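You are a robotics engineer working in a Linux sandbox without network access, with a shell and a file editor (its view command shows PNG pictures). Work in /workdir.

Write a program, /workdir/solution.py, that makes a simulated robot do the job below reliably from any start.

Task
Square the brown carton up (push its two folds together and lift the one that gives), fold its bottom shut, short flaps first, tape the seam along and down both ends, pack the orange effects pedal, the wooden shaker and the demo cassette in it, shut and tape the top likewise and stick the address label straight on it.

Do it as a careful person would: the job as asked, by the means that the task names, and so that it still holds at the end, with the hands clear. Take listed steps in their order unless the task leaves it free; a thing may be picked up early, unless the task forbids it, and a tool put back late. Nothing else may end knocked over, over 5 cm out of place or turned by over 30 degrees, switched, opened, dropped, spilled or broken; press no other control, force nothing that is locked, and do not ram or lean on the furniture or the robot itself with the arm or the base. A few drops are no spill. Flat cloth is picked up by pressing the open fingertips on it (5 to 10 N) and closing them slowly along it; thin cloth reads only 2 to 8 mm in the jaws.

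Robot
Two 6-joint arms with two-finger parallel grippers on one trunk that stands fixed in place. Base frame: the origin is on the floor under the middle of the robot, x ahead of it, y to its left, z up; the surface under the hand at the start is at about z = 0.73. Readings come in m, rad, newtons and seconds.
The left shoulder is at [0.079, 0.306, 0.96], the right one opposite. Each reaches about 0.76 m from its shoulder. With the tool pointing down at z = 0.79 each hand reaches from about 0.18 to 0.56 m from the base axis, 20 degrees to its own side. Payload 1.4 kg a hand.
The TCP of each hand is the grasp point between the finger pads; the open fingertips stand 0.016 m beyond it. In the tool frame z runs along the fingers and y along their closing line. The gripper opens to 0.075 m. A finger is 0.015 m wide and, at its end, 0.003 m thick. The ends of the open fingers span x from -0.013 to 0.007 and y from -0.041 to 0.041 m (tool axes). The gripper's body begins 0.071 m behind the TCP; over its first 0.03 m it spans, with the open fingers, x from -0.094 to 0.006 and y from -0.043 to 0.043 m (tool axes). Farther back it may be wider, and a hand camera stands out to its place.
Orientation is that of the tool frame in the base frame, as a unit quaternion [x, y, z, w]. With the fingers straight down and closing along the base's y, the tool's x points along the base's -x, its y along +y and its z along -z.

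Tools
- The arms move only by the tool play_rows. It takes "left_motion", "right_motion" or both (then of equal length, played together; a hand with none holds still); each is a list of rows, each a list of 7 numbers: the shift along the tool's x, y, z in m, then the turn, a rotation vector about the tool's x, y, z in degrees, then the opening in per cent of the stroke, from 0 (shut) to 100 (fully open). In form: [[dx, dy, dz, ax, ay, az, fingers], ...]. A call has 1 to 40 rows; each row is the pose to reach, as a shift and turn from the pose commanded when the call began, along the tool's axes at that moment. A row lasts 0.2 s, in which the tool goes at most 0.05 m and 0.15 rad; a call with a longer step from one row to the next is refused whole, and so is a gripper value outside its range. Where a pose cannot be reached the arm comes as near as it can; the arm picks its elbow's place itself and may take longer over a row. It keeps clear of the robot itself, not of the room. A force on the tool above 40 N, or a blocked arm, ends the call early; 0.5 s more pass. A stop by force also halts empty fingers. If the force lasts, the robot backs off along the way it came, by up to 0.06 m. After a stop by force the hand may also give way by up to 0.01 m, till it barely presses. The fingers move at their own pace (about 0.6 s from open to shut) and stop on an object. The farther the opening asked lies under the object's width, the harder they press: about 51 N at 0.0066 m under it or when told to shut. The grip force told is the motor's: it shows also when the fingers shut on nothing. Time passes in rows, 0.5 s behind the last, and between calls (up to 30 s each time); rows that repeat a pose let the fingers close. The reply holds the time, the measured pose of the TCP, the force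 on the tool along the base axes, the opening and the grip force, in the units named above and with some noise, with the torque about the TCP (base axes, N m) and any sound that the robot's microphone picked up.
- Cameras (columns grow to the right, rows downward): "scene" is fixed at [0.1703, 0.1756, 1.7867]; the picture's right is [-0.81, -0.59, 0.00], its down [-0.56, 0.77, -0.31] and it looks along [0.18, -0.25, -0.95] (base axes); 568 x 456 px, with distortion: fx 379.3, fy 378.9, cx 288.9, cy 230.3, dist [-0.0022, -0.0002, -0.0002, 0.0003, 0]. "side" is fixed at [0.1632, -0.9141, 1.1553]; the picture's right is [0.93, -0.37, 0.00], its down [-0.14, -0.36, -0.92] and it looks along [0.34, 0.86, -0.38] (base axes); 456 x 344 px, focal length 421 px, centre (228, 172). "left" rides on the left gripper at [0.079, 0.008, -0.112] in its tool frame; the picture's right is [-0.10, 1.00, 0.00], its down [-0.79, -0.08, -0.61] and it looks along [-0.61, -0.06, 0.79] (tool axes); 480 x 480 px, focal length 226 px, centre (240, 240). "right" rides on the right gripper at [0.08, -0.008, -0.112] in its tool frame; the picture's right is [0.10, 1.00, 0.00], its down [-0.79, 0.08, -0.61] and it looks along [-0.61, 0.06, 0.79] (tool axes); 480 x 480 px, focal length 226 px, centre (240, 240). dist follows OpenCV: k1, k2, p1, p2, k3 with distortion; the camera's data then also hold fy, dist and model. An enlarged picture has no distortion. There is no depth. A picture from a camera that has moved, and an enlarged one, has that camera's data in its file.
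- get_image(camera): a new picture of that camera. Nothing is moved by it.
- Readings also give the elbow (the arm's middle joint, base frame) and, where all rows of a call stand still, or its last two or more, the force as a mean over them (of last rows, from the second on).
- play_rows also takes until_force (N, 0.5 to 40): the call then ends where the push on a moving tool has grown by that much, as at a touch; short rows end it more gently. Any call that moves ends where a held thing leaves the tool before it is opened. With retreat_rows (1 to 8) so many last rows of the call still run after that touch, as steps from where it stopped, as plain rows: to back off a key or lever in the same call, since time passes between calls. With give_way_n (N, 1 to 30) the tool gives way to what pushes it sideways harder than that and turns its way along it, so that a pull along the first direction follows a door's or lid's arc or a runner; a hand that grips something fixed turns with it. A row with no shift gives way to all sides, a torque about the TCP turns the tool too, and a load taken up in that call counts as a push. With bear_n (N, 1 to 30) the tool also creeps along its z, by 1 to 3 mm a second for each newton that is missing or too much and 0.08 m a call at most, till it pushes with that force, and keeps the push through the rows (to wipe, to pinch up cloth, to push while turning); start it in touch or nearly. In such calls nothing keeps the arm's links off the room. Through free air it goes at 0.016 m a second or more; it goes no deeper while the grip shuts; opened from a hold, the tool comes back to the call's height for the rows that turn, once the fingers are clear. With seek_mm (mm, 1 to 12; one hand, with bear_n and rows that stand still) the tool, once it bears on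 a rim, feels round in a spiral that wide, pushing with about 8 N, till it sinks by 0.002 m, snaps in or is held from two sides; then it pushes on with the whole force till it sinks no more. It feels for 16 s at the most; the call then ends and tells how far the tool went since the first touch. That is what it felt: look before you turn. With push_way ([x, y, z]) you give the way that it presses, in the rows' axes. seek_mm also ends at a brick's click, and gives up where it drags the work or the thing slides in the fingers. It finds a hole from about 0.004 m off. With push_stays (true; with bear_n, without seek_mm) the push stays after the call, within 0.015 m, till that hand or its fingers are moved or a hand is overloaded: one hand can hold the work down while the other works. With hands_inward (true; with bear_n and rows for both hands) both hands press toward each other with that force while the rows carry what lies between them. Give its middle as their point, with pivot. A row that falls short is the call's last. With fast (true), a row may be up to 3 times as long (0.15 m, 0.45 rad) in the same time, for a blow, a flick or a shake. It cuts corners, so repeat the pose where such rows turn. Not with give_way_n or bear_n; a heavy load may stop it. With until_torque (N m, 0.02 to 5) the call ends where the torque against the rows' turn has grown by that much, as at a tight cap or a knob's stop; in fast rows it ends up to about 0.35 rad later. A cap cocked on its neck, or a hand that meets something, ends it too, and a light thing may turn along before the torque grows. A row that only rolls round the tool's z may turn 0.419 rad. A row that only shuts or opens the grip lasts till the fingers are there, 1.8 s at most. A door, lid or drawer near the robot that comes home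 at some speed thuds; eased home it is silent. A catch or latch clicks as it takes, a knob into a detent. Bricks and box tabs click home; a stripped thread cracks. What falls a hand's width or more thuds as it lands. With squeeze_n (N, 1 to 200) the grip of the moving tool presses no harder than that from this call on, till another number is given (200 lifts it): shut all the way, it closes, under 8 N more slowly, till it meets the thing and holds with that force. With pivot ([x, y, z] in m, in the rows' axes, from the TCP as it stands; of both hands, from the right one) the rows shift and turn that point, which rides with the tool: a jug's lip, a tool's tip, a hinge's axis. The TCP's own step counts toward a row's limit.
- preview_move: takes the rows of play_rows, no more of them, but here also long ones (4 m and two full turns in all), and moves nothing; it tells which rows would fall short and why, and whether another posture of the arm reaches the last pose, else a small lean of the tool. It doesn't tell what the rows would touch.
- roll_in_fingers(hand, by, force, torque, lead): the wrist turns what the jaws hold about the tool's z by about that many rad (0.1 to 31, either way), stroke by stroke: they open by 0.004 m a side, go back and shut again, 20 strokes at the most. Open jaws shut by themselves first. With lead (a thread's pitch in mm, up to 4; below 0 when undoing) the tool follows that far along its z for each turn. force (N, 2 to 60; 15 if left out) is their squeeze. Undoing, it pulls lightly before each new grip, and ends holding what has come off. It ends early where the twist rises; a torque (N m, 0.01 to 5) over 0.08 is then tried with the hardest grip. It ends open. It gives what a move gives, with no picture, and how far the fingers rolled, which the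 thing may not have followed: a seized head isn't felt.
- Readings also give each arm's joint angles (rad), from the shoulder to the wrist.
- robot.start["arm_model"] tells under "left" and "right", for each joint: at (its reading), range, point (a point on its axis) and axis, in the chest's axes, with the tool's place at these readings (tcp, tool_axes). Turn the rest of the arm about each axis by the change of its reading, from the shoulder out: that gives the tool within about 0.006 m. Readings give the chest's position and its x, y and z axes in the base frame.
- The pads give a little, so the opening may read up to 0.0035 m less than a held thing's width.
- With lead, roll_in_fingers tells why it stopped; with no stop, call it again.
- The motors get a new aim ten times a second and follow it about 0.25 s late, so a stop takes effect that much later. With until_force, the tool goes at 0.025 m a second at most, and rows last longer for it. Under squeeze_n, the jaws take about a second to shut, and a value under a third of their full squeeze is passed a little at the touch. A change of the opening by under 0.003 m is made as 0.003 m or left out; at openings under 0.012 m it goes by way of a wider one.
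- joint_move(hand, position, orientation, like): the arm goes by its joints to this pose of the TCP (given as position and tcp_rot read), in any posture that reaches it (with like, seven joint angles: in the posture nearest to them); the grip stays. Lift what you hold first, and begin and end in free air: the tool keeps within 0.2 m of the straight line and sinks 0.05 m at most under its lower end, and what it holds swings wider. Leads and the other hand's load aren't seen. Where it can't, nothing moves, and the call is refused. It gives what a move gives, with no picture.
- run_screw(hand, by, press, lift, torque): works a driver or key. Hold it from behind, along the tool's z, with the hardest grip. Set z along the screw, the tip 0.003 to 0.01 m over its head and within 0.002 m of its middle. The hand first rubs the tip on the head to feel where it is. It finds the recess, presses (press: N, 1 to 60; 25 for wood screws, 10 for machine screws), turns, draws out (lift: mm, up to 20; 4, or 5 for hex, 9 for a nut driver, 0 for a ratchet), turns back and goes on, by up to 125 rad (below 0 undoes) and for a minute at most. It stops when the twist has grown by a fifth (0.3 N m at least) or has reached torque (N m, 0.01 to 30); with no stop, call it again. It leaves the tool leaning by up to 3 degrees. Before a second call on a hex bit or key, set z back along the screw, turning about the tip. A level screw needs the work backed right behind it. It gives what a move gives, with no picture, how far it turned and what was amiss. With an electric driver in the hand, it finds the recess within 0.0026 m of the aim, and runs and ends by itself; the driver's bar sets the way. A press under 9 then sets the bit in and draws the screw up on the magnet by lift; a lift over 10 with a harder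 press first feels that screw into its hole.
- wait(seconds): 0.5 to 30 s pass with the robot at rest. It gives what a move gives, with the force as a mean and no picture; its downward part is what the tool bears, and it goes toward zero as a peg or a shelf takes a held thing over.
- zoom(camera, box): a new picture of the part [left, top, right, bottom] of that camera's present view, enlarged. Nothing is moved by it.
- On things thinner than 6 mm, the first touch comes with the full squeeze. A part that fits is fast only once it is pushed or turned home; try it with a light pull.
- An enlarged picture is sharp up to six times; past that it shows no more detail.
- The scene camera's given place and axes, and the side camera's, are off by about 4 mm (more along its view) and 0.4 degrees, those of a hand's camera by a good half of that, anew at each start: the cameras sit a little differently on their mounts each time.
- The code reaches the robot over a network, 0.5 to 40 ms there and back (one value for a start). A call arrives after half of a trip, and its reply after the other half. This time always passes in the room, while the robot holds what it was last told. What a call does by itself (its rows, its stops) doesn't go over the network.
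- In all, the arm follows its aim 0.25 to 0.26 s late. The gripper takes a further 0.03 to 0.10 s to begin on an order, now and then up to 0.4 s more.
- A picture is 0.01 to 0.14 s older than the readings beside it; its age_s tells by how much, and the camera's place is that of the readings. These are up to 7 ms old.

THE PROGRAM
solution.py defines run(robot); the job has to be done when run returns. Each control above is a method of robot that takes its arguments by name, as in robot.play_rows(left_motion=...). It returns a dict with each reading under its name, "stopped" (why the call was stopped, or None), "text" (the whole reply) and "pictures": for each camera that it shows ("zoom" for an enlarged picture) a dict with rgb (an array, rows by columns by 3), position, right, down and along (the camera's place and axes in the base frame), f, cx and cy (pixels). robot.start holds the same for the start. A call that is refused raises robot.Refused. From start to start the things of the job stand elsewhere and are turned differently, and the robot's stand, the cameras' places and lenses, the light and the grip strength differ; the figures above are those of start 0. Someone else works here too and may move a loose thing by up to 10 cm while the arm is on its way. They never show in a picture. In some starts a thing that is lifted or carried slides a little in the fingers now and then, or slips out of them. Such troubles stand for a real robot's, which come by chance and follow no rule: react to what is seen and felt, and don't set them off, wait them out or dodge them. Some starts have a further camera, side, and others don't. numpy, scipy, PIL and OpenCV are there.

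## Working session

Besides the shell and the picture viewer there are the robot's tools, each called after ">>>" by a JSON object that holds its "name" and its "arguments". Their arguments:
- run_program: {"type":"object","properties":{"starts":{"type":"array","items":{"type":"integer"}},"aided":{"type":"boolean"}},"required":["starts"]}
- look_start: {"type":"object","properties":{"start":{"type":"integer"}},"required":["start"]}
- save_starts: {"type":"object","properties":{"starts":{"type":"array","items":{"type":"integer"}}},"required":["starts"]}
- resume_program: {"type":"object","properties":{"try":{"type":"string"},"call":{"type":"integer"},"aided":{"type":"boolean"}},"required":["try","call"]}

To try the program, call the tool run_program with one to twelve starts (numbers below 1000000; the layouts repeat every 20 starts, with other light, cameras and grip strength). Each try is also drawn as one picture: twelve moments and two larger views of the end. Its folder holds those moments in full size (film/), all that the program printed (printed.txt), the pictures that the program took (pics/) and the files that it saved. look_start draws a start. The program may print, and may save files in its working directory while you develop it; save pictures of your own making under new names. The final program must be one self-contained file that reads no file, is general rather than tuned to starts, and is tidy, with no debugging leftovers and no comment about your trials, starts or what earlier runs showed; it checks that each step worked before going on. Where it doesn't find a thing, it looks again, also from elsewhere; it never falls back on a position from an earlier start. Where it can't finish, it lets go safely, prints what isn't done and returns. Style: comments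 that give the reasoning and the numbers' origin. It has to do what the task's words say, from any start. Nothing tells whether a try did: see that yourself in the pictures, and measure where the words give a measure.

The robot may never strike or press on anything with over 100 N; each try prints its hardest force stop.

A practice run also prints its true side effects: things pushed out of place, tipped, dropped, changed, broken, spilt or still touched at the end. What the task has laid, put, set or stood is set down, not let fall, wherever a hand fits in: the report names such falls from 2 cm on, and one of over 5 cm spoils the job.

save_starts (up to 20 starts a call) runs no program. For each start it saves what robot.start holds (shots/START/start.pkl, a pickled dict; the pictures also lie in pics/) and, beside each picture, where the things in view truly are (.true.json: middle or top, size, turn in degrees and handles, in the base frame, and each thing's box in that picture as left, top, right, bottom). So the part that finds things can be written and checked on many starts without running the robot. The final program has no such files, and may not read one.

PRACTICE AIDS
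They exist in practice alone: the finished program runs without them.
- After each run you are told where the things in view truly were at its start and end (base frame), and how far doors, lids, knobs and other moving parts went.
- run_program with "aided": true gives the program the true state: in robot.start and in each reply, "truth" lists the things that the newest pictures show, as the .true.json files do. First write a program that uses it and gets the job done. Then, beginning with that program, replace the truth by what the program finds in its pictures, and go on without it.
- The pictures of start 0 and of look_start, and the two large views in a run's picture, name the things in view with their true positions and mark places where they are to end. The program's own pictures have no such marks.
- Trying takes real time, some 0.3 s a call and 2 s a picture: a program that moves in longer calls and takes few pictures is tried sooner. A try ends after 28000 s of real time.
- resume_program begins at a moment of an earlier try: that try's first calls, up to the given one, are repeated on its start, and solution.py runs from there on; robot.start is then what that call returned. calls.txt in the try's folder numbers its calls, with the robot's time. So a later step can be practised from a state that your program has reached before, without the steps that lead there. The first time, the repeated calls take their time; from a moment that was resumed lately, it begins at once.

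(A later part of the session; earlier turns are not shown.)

>>> {"name": "run_program", "arguments": {"starts": [4], "aided": true}}

```text
start 4: the program ran to its end; ended at 0 s after 10 calls; force stops 0; side effects: none; picture: runs/002_start4/film.png
truly, at the start (base frame, m): brown carton middle [0.398, -0.048, 0.732], turned -96.0 degrees; orange effects pedal middle [0.445, 0.14, 0.749], turned 12.0 degrees; brown carton inside top [0.353, -0.043, 0.808], turned -96.0 degrees; wooden shaker middle [0.326, 0.231, 0.748], turned 129.0 degrees; demo cassette middle [0.584, -0.083, 0.765], turned -125.0 degrees; address label middle [0.576, 0.176, 0.805], turned -105.0 degrees; woofer middle [0.365, 0.465, 0.759], turned -90.0 degrees; brass thumb nut middle [0.345, 0.563, 0.737], turned -90.0 degrees; brass thumb nut middle [0.4, 0.563, 0.737], turned -90.0 degrees; woofer ring middle [0.365, 0.345, 0.735], turned -90.0 degrees; red tape gun middle [0.442, -0.421, 0.759], turned 16.0 degrees; brown carton right bottom flap middle [0.294, -0.218, 0.734], turned to -0.0 degrees (shut 90.0, open 0.0); brown carton right wall middle [0.378, -0.227, 0.734], turned to 2.0 degrees (shut 90.0, open 0.0); plywood frame middle [0.54, 0.485, 0.742], turned 0.0 degrees; oak parts strip middle [0.375, 0.735, 0.736], turned -90.0 degrees; brown carton back bottom flap middle [0.293, -0.188, 0.741], turned to 0.0 degrees (shut 90.0, open 0.0)
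truly, at the end (base frame, m): brown carton middle [0.398, -0.048, 0.732], turned -96.0 degrees; orange effects pedal middle [0.445, 0.14, 0.749], turned 12.0 degrees; brown carton inside top [0.353, -0.043, 0.808], turned -96.0 degrees; wooden shaker middle [0.326, 0.231, 0.748], turned 129.0 degrees; demo cassette middle [0.584, -0.083, 0.765], turned -125.0 degrees; address label middle [0.576, 0.176, 0.805], turned -105.0 degrees; woofer middle [0.365, 0.465, 0.759], turned -90.0 degrees; brass thumb nut middle [0.345, 0.563, 0.737], turned -90.0 degrees; brass thumb nut middle [0.4, 0.563, 0.737], turned -90.0 degrees; woofer ring middle [0.365, 0.345, 0.735], turned -90.0 degrees; red tape gun middle [0.442, -0.421, 0.759], turned 16.0 degrees; brown carton right bottom flap middle [0.294, -0.218, 0.734], turned to -0.0 degrees (shut 90.0, open 0.0); brown carton right wall middle [0.378, -0.227, 0.734], turned to 2.0 degrees (shut 90.0, open 0.0); plywood frame middle [0.54, 0.485, 0.742], turned 0.0 degrees; oak parts strip middle [0.375, 0.735, 0.736], turned -90.0 degrees; brown carton back bottom flap middle [0.293, -0.188, 0.741], turned to 0.0 degrees (shut 90.0, open 0.0)
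truly, parts that move: brown carton right bottom flap turns from 90 (shut) to 0 (open) degrees: -0 at the start, -0 to -0 on the way, -0 at the end; brown carton right wall turns from 90 (shut) to 0 (open) degrees: 2 at the start, 2 to 2 on the way, 2 at the end; brown carton back bottom flap turns from 90 (shut) to 0 (open) degrees: 0 at the start, 0 to 0 on the way, 0 at the end
f': 2141.8, 'cx': 822.0, 'cy': 771.6, 'age_s': 0.091, 'rgb': (453, 568, 3)}
dict_keys(['stopped', 'text', '4.52 times; it has an f, cx and cy of its own', 'truth', 'pictures']) 4.52 times; it has an f, cx and cy of its own {'position': array([0.2191, 0.1303, 1.8315]), 'right': array([-0.6752, -0.7377,  0.    ]), 'down': array([-0.7032,  0.6436, -0.3021]), 'along': array([ 0.2228, -0.2039, -0.9533]), 'f': 2141.8, 'cx': 505.3, 'cy': 998.0, 'age_s': 0.111, 'rgb': (453, 568, 3)}
dict_keys(['stopped', 'text', '4.52 times; it has an f, cx and cy of its own', 'truth', 'pictures']) 4.52 times; it has an f, cx and cy of its own {'position': array([0.2191, 0.1303, 1.8315]), 'right': array([-0.6752, -0.7377,  0.    ]), 'down': array([-0.7032,  0.6436, -0.3021]), 'along': array([ 0.2228, -0.2039, -0.9533]), 'f': 2141.8, 'cx': 641.0, 'cy': 544.8, 'age_s': 0.064, 'rgb': (453, 568, 3)}
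dict_keys(['stopped', 'text', '4.53 times; it has an f, cx and cy of its own', 'truth', 'pictures']) 4.53 times; it has an f, cx and cy of its own {'position': array([0.2191, 0.1303, 1.8315]), 'right': array([-0.6752, -0.7377,  0.    ]), 'down': array([-0.7032,  0.6436, -0.3021]), 'along': array([ 0.2228, -0.2039, -0.9533]), 'f': 2143.5, 'cx': 369.7, 'cy': 726.4, 'age_s': 0.094, 'rgb': (453, 568, 3)}
dict_keys(['stopped', 'text', '3.77 times; it has an f, cx and cy of its own', 'truth', 'pictures']) 3.77 times; it has an f, cx and cy of its own {'position': array([0.2191, 0.1303, 1.8315]), 'right': array([-0.6752, -0.7377,  0.    ]), 'down': array([-0.7032,  0.6436, -0.3021]), 'along': array([ 0.2228, -0.2039, -0.9533]), 'f': 1785.8, 'cx': -135.1, 'cy': 529.6, 'age_s': 0.114, 'rgb': (453, 568, 3)}
dict_keys(['stopped', 'text', '4.11 times; it has an f, cx and cy of its own', 'truth', 'pictures']) 4.11 times; it has an f, cx and cy of its own {'position': array([0.2191, 0.1303, 1.8315]), 'right': array([-0.6752, -0.7377,  0.    ]), 'down': array([-0.7032,  0.6436, -0.3021]), 'along': array([ 0.2228, -0.2039, -0.9533]), 'f': 1946.9, 'cx': 793.7, 'cy': 83.3, 'age_s': 0.057, 'rgb': (453, 568, 3)}
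dict_keys(['stopped', 'text', '2.51 times; it has an f, cx and cy of its own', 'truth', 'pictures']) 2.51 times; it has an f, cx and cy of its own {'position': array([0.2191, 0.1303, 1.8315]), 'right': array([-0.6752, -0.7377,  0.    ]), 'down': array([-0.7032,  0.6436, -0.3021]), 'along': array([ 0.2228, -0.2039, -0.9533]), 'f': 1190.0, 'cx': 205.7, 'cy': 164.2, 'age_s': 0.077, 'rgb': (453, 568, 3)}
```

```bash
cd /workdir; ls runs/002_start4 runs/002_start4/*; head -c 600 runs/002_start4/printed.txt; cat runs/002_start4/calls.txt
cat > mont.py <<'EOF'
import sys, glob
from PIL import Image, ImageDraw
def mont(files,out,cols=3,w=None):
    ims=[Image.open(f).convert('RGB') for f in files]
    W=w or max(i.width for i in ims); 
    ims=[i.resize((W,int(i.height*W/i.width)),Image.LANCZOS) if (w and i.width!=W) else i for i in ims]
    H=max(i.height for i in ims)
    rows=(len(ims)+cols-1)//cols
    M=Image.new('RGB',(W*cols,H*rows))
    for k,(i,f) in enumerate(zip(ims,files)):
        d=ImageDraw.Draw(i); d.rectangle([0,0,130,12],fill='black'); d.text((2,0),f.split('/')[-1][:22],fill='yellow')
        M.paste(i,((k%cols)*W,(k//cols)*H))
    M.save(out)
if __name__=='__main__':
    mont(sys.argv[4:],sys.argv[1],int(sys.argv[2]),int(sys.argv[3]) or None)
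EOF
python3 mont.py v/a.png 3 0 runs/002_start4/pics/*zoom*.png
```

```text
runs/002_start4/calls.txt
runs/002_start4/film.png
runs/002_start4/printed.txt
runs/002_start4/solution.py

runs/002_start4:
calls.txt
film
film.png
pics
printed.txt
solution.py

runs/002_start4/film:
00_0s.png
01_0s.png
02_0s.png
03_0s.png
04_0s.png
05_0s.png
06_0s.png
07_0s.png
08_0s.png
09_0s.png
10_0s.png
11_0s.png

runs/002_start4/pics:
000_left.json
000_left.png
000_right.json
000_right.png
000_scene.json
000_scene.png
000_side.json
000_side.png
001_zoom.json
001_zoom.png
002_zoom.json
002_zoom.png
003_zoom.json
003_zoom.png
004_zoom.json
004_zoom.png
005_zoom.json
005_zoom.png
006_zoom.json
006_zoom.png
007_zoom.json
007_zoom.png
008_zoom.json
008_zoom.png
009_side.json
009_side.png
010_zoom.json
010_zoom.png
['Refused', '__class__', '__delattr__', '__dict__', '__dir__', '__doc__', '__eq__', '__firstlineno__', '__format__', '__ge__', '__getattr__', '__getattribute__', '__getstate__', '__gt__', '__hash__', '__init__', '__init_subclass__', '__le__', '__lt__', '__module__', '__ne__', '__new__', '__reduce__', '__reduce_ex__', '__repr__', '__setattr__', '__sizeof__', '__static_attributes__', '__str__', '__subclasshook__', '__weakref__', '_answer', '_n', 'start']
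[{'name': 'brown carton', 'centre': [0.398, -0.048, 0.732], 'size': [0.21, 0.101, 0.004], 'yaw': -96.0, 'tilt': 0, 'foot_top_z': [0.73, 0.733]}1 0.1 s zoom
2 0.1 s zoom
3 0.1 s zoom
4 0.1 s zoom
5 0.2 s zoom
6 0.2 s zoom
7 0.2 s zoom
8 0.2 s zoom
9 0.2 s get_image
10 0.2 s zoom
```

View /workdir/v/a.png

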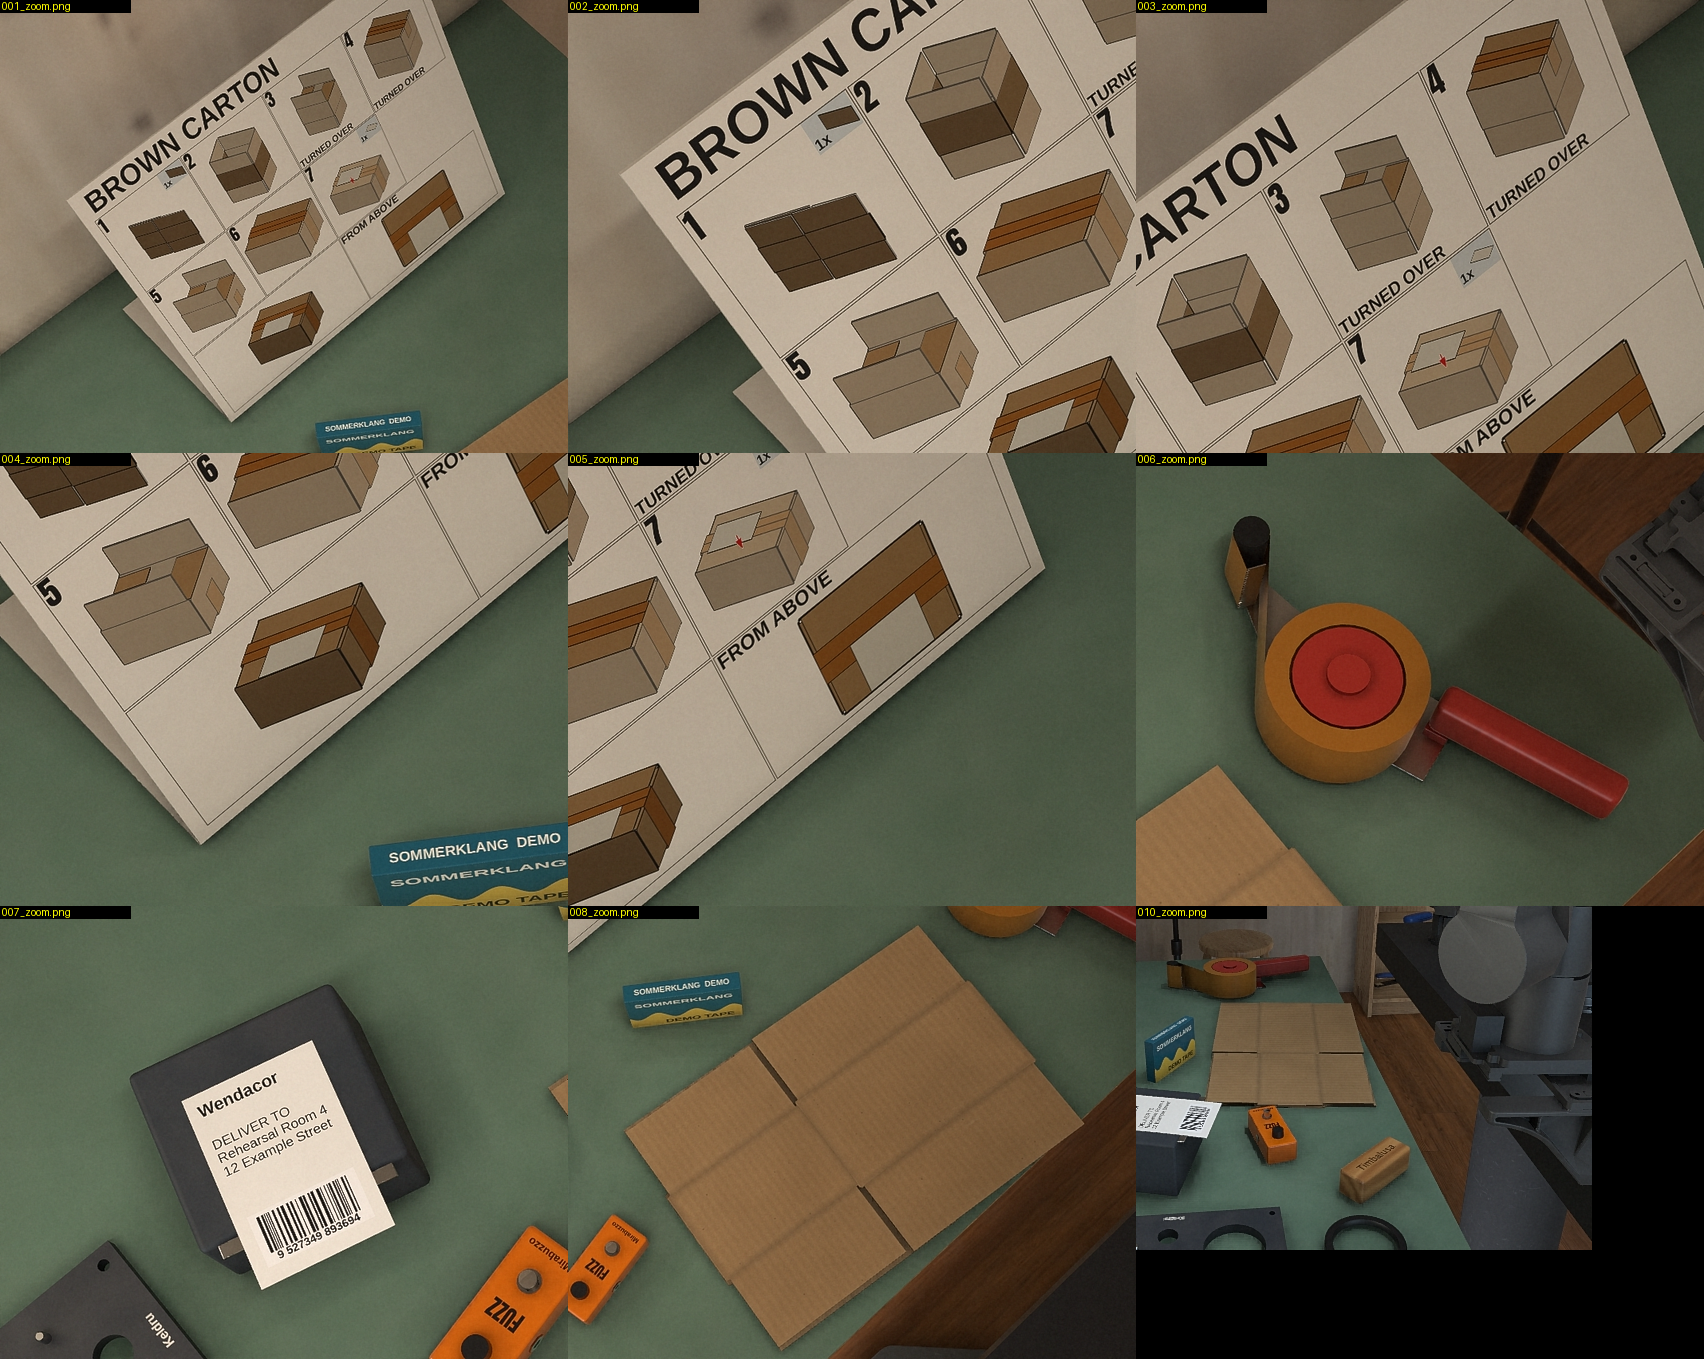

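```bash
cd /workdir; cat > solution.py <<'EOF'
import numpy as np, time, os, sys
from scipy.spatial.transform import Rotation as Rot
def show(r,tag=''):
    print('---',tag); print(r['text'].replace('\n',' | '))
def run(robot):
    s=robot.start
    print(os.getcwd(), os.path.exists('/workdir/mont.py'))
    t0=time.time()
    r=robot.preview_move(right_motion=[[0,0,0,0,0,0,100]]); show(r,'prev0')
    r=robot.preview_move(right_motion=[[-0.5,0,0,0,0,0,100]]); show(r,'prev far')
    r=robot.play_rows(right_motion=[[-0.02*k,0,0,0,0,0,100] for k in range(1,6)]); show(r,'fwd 0.1'); print(r.keys(), list(r['pictures']), time.time()-t0)
    r=robot.wait(seconds=1); show(r,'wait'); print(time.time()-t0)
    r=robot.joint_move(hand='right',position=[0.36,-0.40,0.88],orientation=[0,1,0,0]); show(r,'jm'); print(time.time()-t0)
    r=robot.get_image(camera='right'); print(time.time()-t0)
    r=robot.zoom(camera='right',box=[140,120,340,320]); print(time.time()-t0)
    r=robot.joint_move(hand='right',position=[0.30,-0.42,0.85],orientation=(Rot.from_euler('y',-25,degrees=True)*Rot.from_quat([0,1,0,0])).as_quat().tolist()); show(r,'jm'); print(time.time()-t0)
    r=robot.get_image(camera='right'); print(time.time()-t0)
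    r=robot.play_rows(right_motion=[[0,0,0,0,0,0,0]]*3); show(r,'close')
    r=robot.get_image(camera='right'); print(time.time()-t0)
    r=robot.play_rows(left_motion=[[0,0,0.02*k,0,0,0,0] for k in range(1,14)],until_force=8); show(r,'down'); print(time.time()-t0)
    r=robot.play_rows(left_motion=[[0,0,-0.02*k,0,0,0,0] for k in range(1,4)]); show(r,'up'); print(time.time()-t0)
EOF
```

```text
(no output)
```

>>> {"name": "run_program", "arguments": {"starts": [4]}}

```text
start 4: the program ran to its end; ended at 18 s after 13 calls; force stops 0; side effects: none; picture: runs/003_start4/film.png
truly, at the start (base frame, m): brown carton middle [0.398, -0.048, 0.732], turned -96.0 degrees; orange effects pedal middle [0.445, 0.14, 0.749], turned 12.0 degrees; brown carton inside top [0.353, -0.043, 0.808], turned -96.0 degrees; wooden shaker middle [0.326, 0.231, 0.748], turned 129.0 degrees; demo cassette middle [0.584, -0.083, 0.765], turned -125.0 degrees; address label middle [0.576, 0.176, 0.805], turned -105.0 degrees; woofer middle [0.365, 0.465, 0.759], turned -90.0 degrees; brass thumb nut middle [0.345, 0.563, 0.737], turned -90.0 degrees; brass thumb nut middle [0.4, 0.563, 0.737], turned -90.0 degrees; woofer ring middle [0.365, 0.345, 0.735], turned -90.0 degrees; red tape gun middle [0.442, -0.421, 0.759], turned 16.0 degrees; brown carton right bottom flap middle [0.294, -0.218, 0.734], turned to -0.0 degrees (shut 90.0, open 0.0); brown carton right wall middle [0.378, -0.227, 0.734], turned to 2.0 degrees (shut 90.0, open 0.0); plywood frame middle [0.54, 0.485, 0.742], turned 0.0 degrees; oak parts strip middle [0.375, 0.735, 0.736], turned -90.0 degrees; brown carton back bottom flap middle [0.293, -0.188, 0.741], turned to 0.0 degrees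 (shut 90.0, open 0.0)
truly, at the end (base frame, m): brown carton middle [0.398, -0.048, 0.732], turned -96.0 degrees; orange effects pedal middle [0.445, 0.14, 0.749], turned 12.0 degrees; brown carton inside top [0.353, -0.043, 0.808], turned -96.0 degrees; wooden shaker middle [0.326, 0.231, 0.748], turned 129.0 degrees; demo cassette middle [0.584, -0.083, 0.765], turned -125.0 degrees; address label middle [0.576, 0.176, 0.805], turned -105.0 degrees; woofer middle [0.365, 0.465, 0.759], turned -90.0 degrees; brass thumb nut middle [0.345, 0.563, 0.737], turned -90.0 degrees; brass thumb nut middle [0.4, 0.563, 0.737], turned -90.0 degrees; woofer ring middle [0.365, 0.345, 0.735], turned -90.0 degrees; red tape gun middle [0.442, -0.421, 0.759], turned 16.0 degrees; brown carton right bottom flap middle [0.294, -0.218, 0.734], turned to -0.0 degrees (shut 90.0, open 0.0); brown carton right wall middle [0.378, -0.227, 0.734], turned to 2.0 degrees (shut 90.0, open 0.0); brown carton back bottom flap middle [0.293, -0.188, 0.741], turned to 0.0 degrees (shut 90.0, open 0.0); brown carton back wall middle [0.382, -0.197, 0.741], turned to 178.0 degrees (shut 90.0, open 0.0); brown carton right top flap middle [0.463, -0.236, 0.734], turned to -0.0 degrees (shut 90.0, open 0.0)
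truly, parts that move: brown carton right bottom flap turns from 90 (shut) to 0 (open) degrees: -0 at the start, -0 to -0 on the way, -0 at the end; brown carton right wall turns from 90 (shut) to 0 (open) degrees: 2 at the start, 2 to 2 on the way, 2 at the end; brown carton back bottom flap turns from 90 (shut) to 0 (open) degrees: 0 at the start, 0 to 0 on the way, 0 at the end; brown carton back wall turns from 90 (shut) to 0 (open) degrees: 178 at the start, 178 to 178 on the way, 178 at the end; brown carton back top flap turns from 90 (shut) to 0 (open) degrees: 0 at the start, 0 to 0 on the way, 0 at the end; brown carton right top flap turns from 90 (shut) to 0 (open) degrees: -0 at the start, -0 to -0 on the way, -0 at the end
les: [-0.632, 0.077, 0.0, 1.815, 1.241, 1.581, -0.63] | left_elbow: [0.0919, 0.3239, 1.2231] | right_position: [0.3003, -0.4205, 0.8499] | right_tcp_rot: [0.001, 0.977, -0.001, 0.215] | right_force: [-0.3, 0.5, 0.4] | right_mean force: [0.25, -0.1, 0.02] | right_ft_torque: [0.01, -0.01, -0.02] | right_grip_width: 0.0 | right_gripper_force: 38.5 | right_joint angles: [-0.52, -0.07, 0.0, 2.447, 0.382, 1.361, -0.478] | right_elbow: [0.061, -0.3009, 1.2231] | right joints allow a turn about the tool's z of: [2.793, -1.571] | chest position: [0.0, 0.0001, 0.9598] | chest axes: [[1.0, 0.0, 0.0], [0.0, 1.0, 0.0], [0.0, 0.0, 1.0]]
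5.778026342391968
--- down
t: 16.8 | left_position: [0.2533, 0.4784, 0.7476] | left_tcp_rot: [-0.001, 1.0, 0.009, 0.002] | left_force: [-0.8, 0.4, 1.7] | left_ft_torque: [-0.01, 0.03, -0.01] | left_grip_width: 0.0 | left_gripper_force: 38.7 | left_joint angles: [-0.639, 0.496, 0.0, 2.258, 0.374, 1.583, -0.637] | left_elbow: [0.1771, 0.387, 1.1921] | right_position: [0.3, -0.4205, 0.8499] | right_tcp_rot: [0.001, 0.977, -0.001, 0.215] | right_force: [0.1, -0.3, -0.4] | right_ft_torque: [-0.01, 0.0, -0.04] | right_grip_width: 0.0 | right_gripper_force: 38.4 | right_joint angles: [-0.52, -0.07, 0.0, 2.447, 0.382, 1.361, -0.478] | right_elbow: [0.061, -0.3009, 1.2231] | left joints allow a turn about the tool's z of: [1.396, -2.793] | chest position: [0.0, 0.0001, 0.9598] | chest axes: [[1.0, 0.0, 0.0], [0.0, 1.0, 0.0], [0.0, 0.0, 1.0]] | stopped in row 12 (left hand): the force on the tool changed by as much as was asked; the commanded pose now lies on the row's line, as far along as the tool got
10.396939992904663
--- up
t: 17.9 | left_position: [0.2496, 0.4759, 0.8031] | left_tcp_rot: [-0.002, 1.0, 0.006, -0.002] | left_force: [0.4, 0.4, -0.3] | left_ft_torque: [0.02, 0.02, 0.01] | left_grip_width: 0.0 | left_gripper_force: 38.4 | left_joint angles: [-0.639, 0.318, 0.0, 2.218, 0.6, 1.583, -0.635] | left_elbow: [0.1419, 0.3609, 1.2114] | right_position: [0.3, -0.4205, 0.8499] | right_tcp_rot: [0.001, 0.977, -0.001, 0.215] | right_force: [-0.8, 0.2, 0.7] | right_ft_torque: [0.01, 0.02, -0.04] | right_grip_width: 0.0 | right_gripper_force: 38.8 | right_joint angles: [-0.52, -0.07, 0.0, 2.447, 0.382, 1.361, -0.478] | right_elbow: [0.061, -0.3009, 1.2231] | left joints allow a turn about the tool's z of: [1.396, -2.793] | chest position: [0.0, 0.0001, 0.9598] | chest axes: [[1.0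, 0.0, 0.0], [0.0, 1.0, 0.0], [0.0, 0.0, 1.0]]
11.260047912597656
```

```bash
cd /workdir; python3 - <<'EOF'
import re
for l in open('runs/003_start4/printed.txt').read().split('\n')[:32]:
    parts=[p for p in l.split(' | ') if not p.startswith(('left_','chest','right_elbow','right_ft'))]
    print(' | '.join(parts)[:900])
EOF
ls runs/003_start4/pics; python3 mont.py v/a.png 2 0 runs/003_start4/pics/00[1-9]*.png runs/003_start4/pics/01*.png 2>/dev/null || python3 mont.py v/a.png 2 0 runs/003_start4/pics/00[1-9]*.png
```

```text
/workdir/runs/003_start4 True
--- prev0
every row is in reach
--- prev far
right hand would fall short: row 1 (row 1: joint 4 at its end (1 is at the shoulder); short by 0.371 m and 0.0 rad; no clear posture reaches the last pose from here)
--- fwd 0.1
t: 1.6 | right_position: [0.3699, -0.4492, 0.9971] | right_tcp_rot: [0.001, 1.0, -0.007, 0.003] | right_force: [-1.4, 0.9, -0.3] | right_grip_width: 0.0751 | right_gripper_force: 0.1 | right_joint angles: [-0.394, 0.44, 0.0, 1.218, 1.475, 1.583, -0.393] | right joints allow a turn about the tool's z of: [2.443, -1.571]
dict_keys(['stopped', 'text', 't', 'left_position', 'left_tcp_rot', 'left_force', 'left_ft_torque', 'left_grip_width', 'left_gripper_force', 'left_joint angles', 'left_elbow', 'right_position', 'right_tcp_rot', 'right_force', 'right_ft_torque', 'right_grip_width', 'right_gripper_force', 'right_joint angles', 'right_elbow', "right joints allow a turn about the tool's z of", 'chest position', 'chest axes', 'pictures']) [] 0.9314239025115967
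--- wait
t: 3.1 | right_position: [0.3707, -0.4495, 0.998] | right_tcp_rot: [0.001, 1.0, -0.008, 0.004] | right_force: [-1.6, 0.7, -0.3] | right_mean force: [-0.97, 0.18, -0.33] | right_grip_width: 0.0751 | right_gripper_force: 0.0 | right_joint angles: [-0.394, 0.44, 0.0, 1.211, 1.477, 1.583, -0.393]
1.5963799953460693
--- jm
t: 4.2 | right_position: [0.3618, -0.402, 0.88] | right_tcp_rot: [-0.001, 1.0, -0.003, 0.002] | right_force: [0.4, -0.4, -0.7] | right_grip_width: 0.0751 | right_gripper_force: 0.0 | right_joint angles: [-0.284, 0.394, 0.0, 1.754, 0.99, 1.574, -0.286]
2.1804492473602295
2.6781105995178223
3.1562845706939697
--- jm
t: 5.4 | right_position: [0.3008, -0.4208, 0.8503] | right_tcp_rot: [0.003, 0.977, -0.002, 0.214] | right_force: [0.8, -0.4, 0.5] | right_grip_width: 0.0751 | right_gripper_force: 0.1 | right_joint angles: [-0.517, -0.068, 0.0, 2.443, 0.384, 1.368, -0.471]
3.8339059352874756
4.619191408157349
--- close
t: 6.9 | right_position: [0.3003, -0.4205, 0.8499] | right_tcp_rot: [0.001, 0.977, -0.001, 0.215] | right_force: [-0.3, 0.5, 0.4] | right_mean force: [0.25, -0.1, 0.02] | right_grip_width: 0.0 | right_gripper_force: 38.5 | right_joint angles: [-0.52, -0.07, 0.0, 2.447, 0.382, 1.361, -0.478] | right joints allow a turn about the tool's z of: [2.793, -1.571]
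5.778026342391968
--- down
t: 16.8 | right_position: [0.3, -0.4205, 0.8499] | right_tcp_rot: [0.001, 0.977, -0.001, 0.215] | right_force: [0.1, -0.3, -0.4] | right_grip_width: 0.0 | right_gripper_force: 38.4 | right_joint angles: [-0.52, -0.07, 0.0, 2.447, 0.382, 1.361, -0.478] | left joints allow a turn about the tool's z of: [1.396, -2.793] | stopped in row 12 (left hand): the force on the tool changed by as much as was asked; the commanded pose now lies on the row's line, as far along as the tool got
10.396939992904663
--- up
t: 17.9 | right_position: [0.3, -0.4205, 0.8499] | right_tcp_rot: [0.001, 0.977, -0.001, 0.215] | right_force: [-0.8, 0.2, 0.7] | right_grip_width: 0.0 | right_gripper_force: 38.8 | right_joint angles: [-0.52, -0.07, 0.0, 2.447, 0.382, 1.361, -0.478] | left joints allow a turn about the tool's z of: [1.396, -2.793]
11.260047912597656

000_left.json
000_left.png
000_right.json
000_right.png
000_scene.json
000_scene.png
000_side.json
000_side.png
006_right.json
006_right.png
007_zoom.json
007_zoom.png
010_right.json
010_right.png
012_right.json
012_right.png
```

View /workdir/v/a.png

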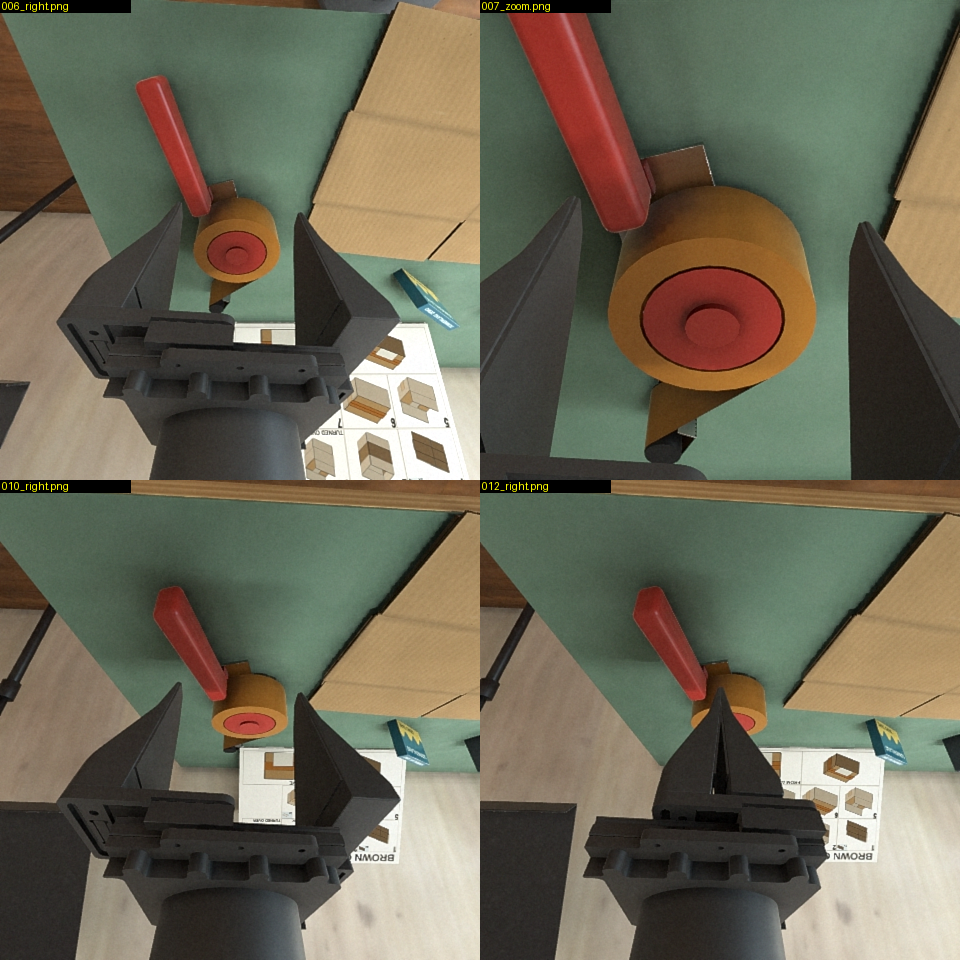

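View /workdir/runs/003_start4/film.png

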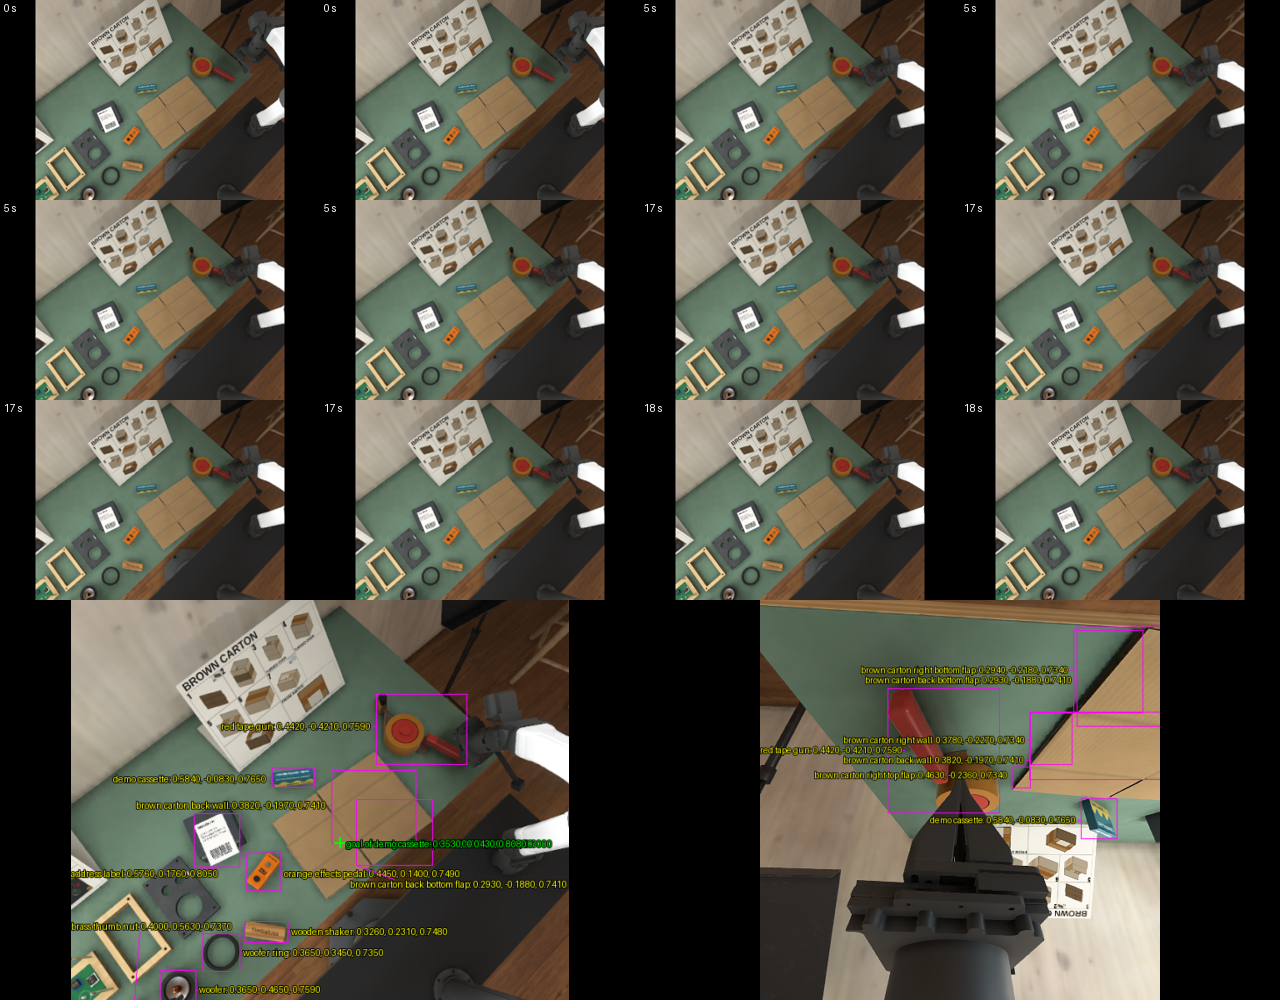

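```bash
mkdir -p /workdir/dev; cd /workdir; cat > dev/a_base.py <<'EOF'
import time

import cv2
import numpy as np
from scipy import ndimage, optimize
from scipy.spatial.transform import Rotation

UP = np.array([0.0, 0.0, 1.0])
DEG = np.pi / 180
HANDS = ("left", "right")


class Failed(Exception):
    """A step did not work and could not be put right."""


def vec(*values):
    return np.array(values, float)


def unit(v):
    v = np.asarray(v, float)
    return v / np.linalg.norm(v)


def turn(axis, degrees):
    return Rotation.from_rotvec(unit(axis) * degrees * DEG).as_matrix()


def rotvec(matrix):
    return Rotation.from_matrix(matrix).as_rotvec()


def heading(degrees):
    return vec(np.cos(degrees * DEG), np.sin(degrees * DEG), 0)


def bearing(v):
    return np.arctan2(v[1], v[0]) / DEG


def wrap(degrees, period=360.0):
    return (degrees + period / 2) % period - period / 2


class Pose:
    """A rigid frame: origin p and axes R (as columns)."""

    def __init__(self, p=(0, 0, 0), R=None):
        self.p = np.array(p, float)
        self.R = np.eye(3) if R is None else np.array(R, float)

    def __mul__(self, other):
        return Pose(self.p + self.R @ other.p, self.R @ other.R)

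    def __call__(self, *point):
        """Points given in this frame, in the parent frame."""
        return np.asarray(point[0] if len(point) == 1 else point, float) @ self.R.T + self.p

    def inv(self):
        return Pose(-self.R.T @ self.p, self.R.T)

    def moved(self, shift):
        return Pose(self.p + shift, self.R)

    def turned(self, axis, degrees, about=None):
        about = self.p if about is None else about
        R = turn(axis, degrees)
        return Pose(about + R @ (self.p - about), R @ self.R)

    def toward(self, other, share):
        part = Rotation.from_rotvec(share * rotvec(other.R @ self.R.T)).as_matrix()
        return Pose(self.p + share * (other.p - self.p), part @ self.R)

    def gap(self, other):
        """Distance (m) and angle (rad) to another pose."""
        return np.linalg.norm(other.p - self.p), np.linalg.norm(rotvec(other.R @ self.R.T))


def aim(along, camera_side):
    """Tool axes with the fingers along `along` and the camera (tool x) toward `camera_side`."""
    z = unit(along)
    x = unit(camera_side - z * np.dot(camera_side, z))
    return np.column_stack([x, np.cross(z, x), z])


class Kinematics:
    """One arm's geometry, from robot.start["arm_model"]. Angles are those of the six real joints."""

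    REAL = [0, 1, 3, 4, 5, 6]

    def __init__(self, model, chest):
        self.zero = np.array(model["at"])[self.REAL]
        self.low, self.high = np.array(model["range"])[self.REAL].T
        self.points = chest(np.array(model["point"])[self.REAL])
        self.axes = np.array([unit(chest.R @ a) for a in np.array(model["axis"])[self.REAL]])
        axes = Rotation.from_matrix(np.array(model["tool_axes"]).T).as_matrix()
        self.tool = chest * Pose(model["tcp"], axes)
        self.cross = [np.cross(np.eye(3), a) for a in self.axes]

    def chain(self, q):
        """The tool's pose, and a point on and the direction of each joint's axis."""
        R, p = np.eye(3), np.zeros(3)
        points, axes = np.empty((6, 3)), np.empty((6, 3))
        for i, angle in enumerate(q - self.zero):
            points[i], axes[i] = R @ self.points[i] + p, R @ self.axes[i]
            K = self.cross[i]
            R = R @ (np.eye(3) + np.sin(angle) * K + (1 - np.cos(angle)) * K @ K)
            p = points[i] - R @ self.points[i]
        return Pose(p, R) * self.tool, points, axes

    def solve(self, goal, q):
        """Joint angles for a pose, starting from q, and what is left of the error (m, 0.2 m per rad)."""
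        q = np.array(q, float)
        for _ in range(40):
            pose, points, axes = self.chain(q)
            error = np.r_[goal.p - pose.p, 0.2 * rotvec(goal.R @ pose.R.T)]
            if np.linalg.norm(error) < 1e-4:
                break
            J = np.vstack([np.cross(axes, pose.p - points).T, 0.2 * axes.T])
            step = J.T @ np.linalg.solve(J @ J.T + 1e-4 * np.eye(6), error)
            q = np.clip(q + step * min(1, 0.5 / np.abs(step).max()), self.low, self.high)
        return q, np.linalg.norm(error)

    def margin(self, q):
        """How far the nearest joint is from its stop (rad)."""
        return min((q - self.low).min(), (self.high - q).min())
EOF
cat > dev/x_gunlook.py <<'EOF'
from a_base import *
def proj(p, X):
    d=np.array(X)-p['position']; z=d@p['along']
    return p['cx']+p['f']*(d@p['right'])/z, p['cy']+p['f']*(d@p['down'])/z, z
def run(robot):
    robot.joint_move(hand='right',position=[0.30,-0.05,0.98],orientation=[0,1,0,0])
    r=robot.get_image(camera='scene')
    g=[t for t in r['truth'] if 'gun' in t['name']]
    if not g: print('no gun'); return
    g=g[0]; G=Pose(g['centre'],turn(UP,g['yaw']))
    for cam in ['scene','side']:
        p=robot.start['pictures'][cam]
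        for X,s in [(G(0.125,0,0),0.05),(G(0,0,0),0.17)]:
            u,v,z=proj(p,X); h=s*p['f']/z
            try: robot.zoom(camera=cam,box=[u-h,v-h,u+h,v+h])
            except robot.Refused as e: print(e)
    print(g)
EOF
cat > go.sh <<'EOF'
#!/bin/bash
# go.sh module : make solution.py a stub that runs dev/<module>.run
cat > /workdir/solution.py <<EOT
import sys
sys.path.insert(0,'/workdir/dev')
sys.dont_write_bytecode=True
from $1 import run
EOT
EOF
chmod +x go.sh; ./go.sh x_gunlook
```

```text
(no output)
```

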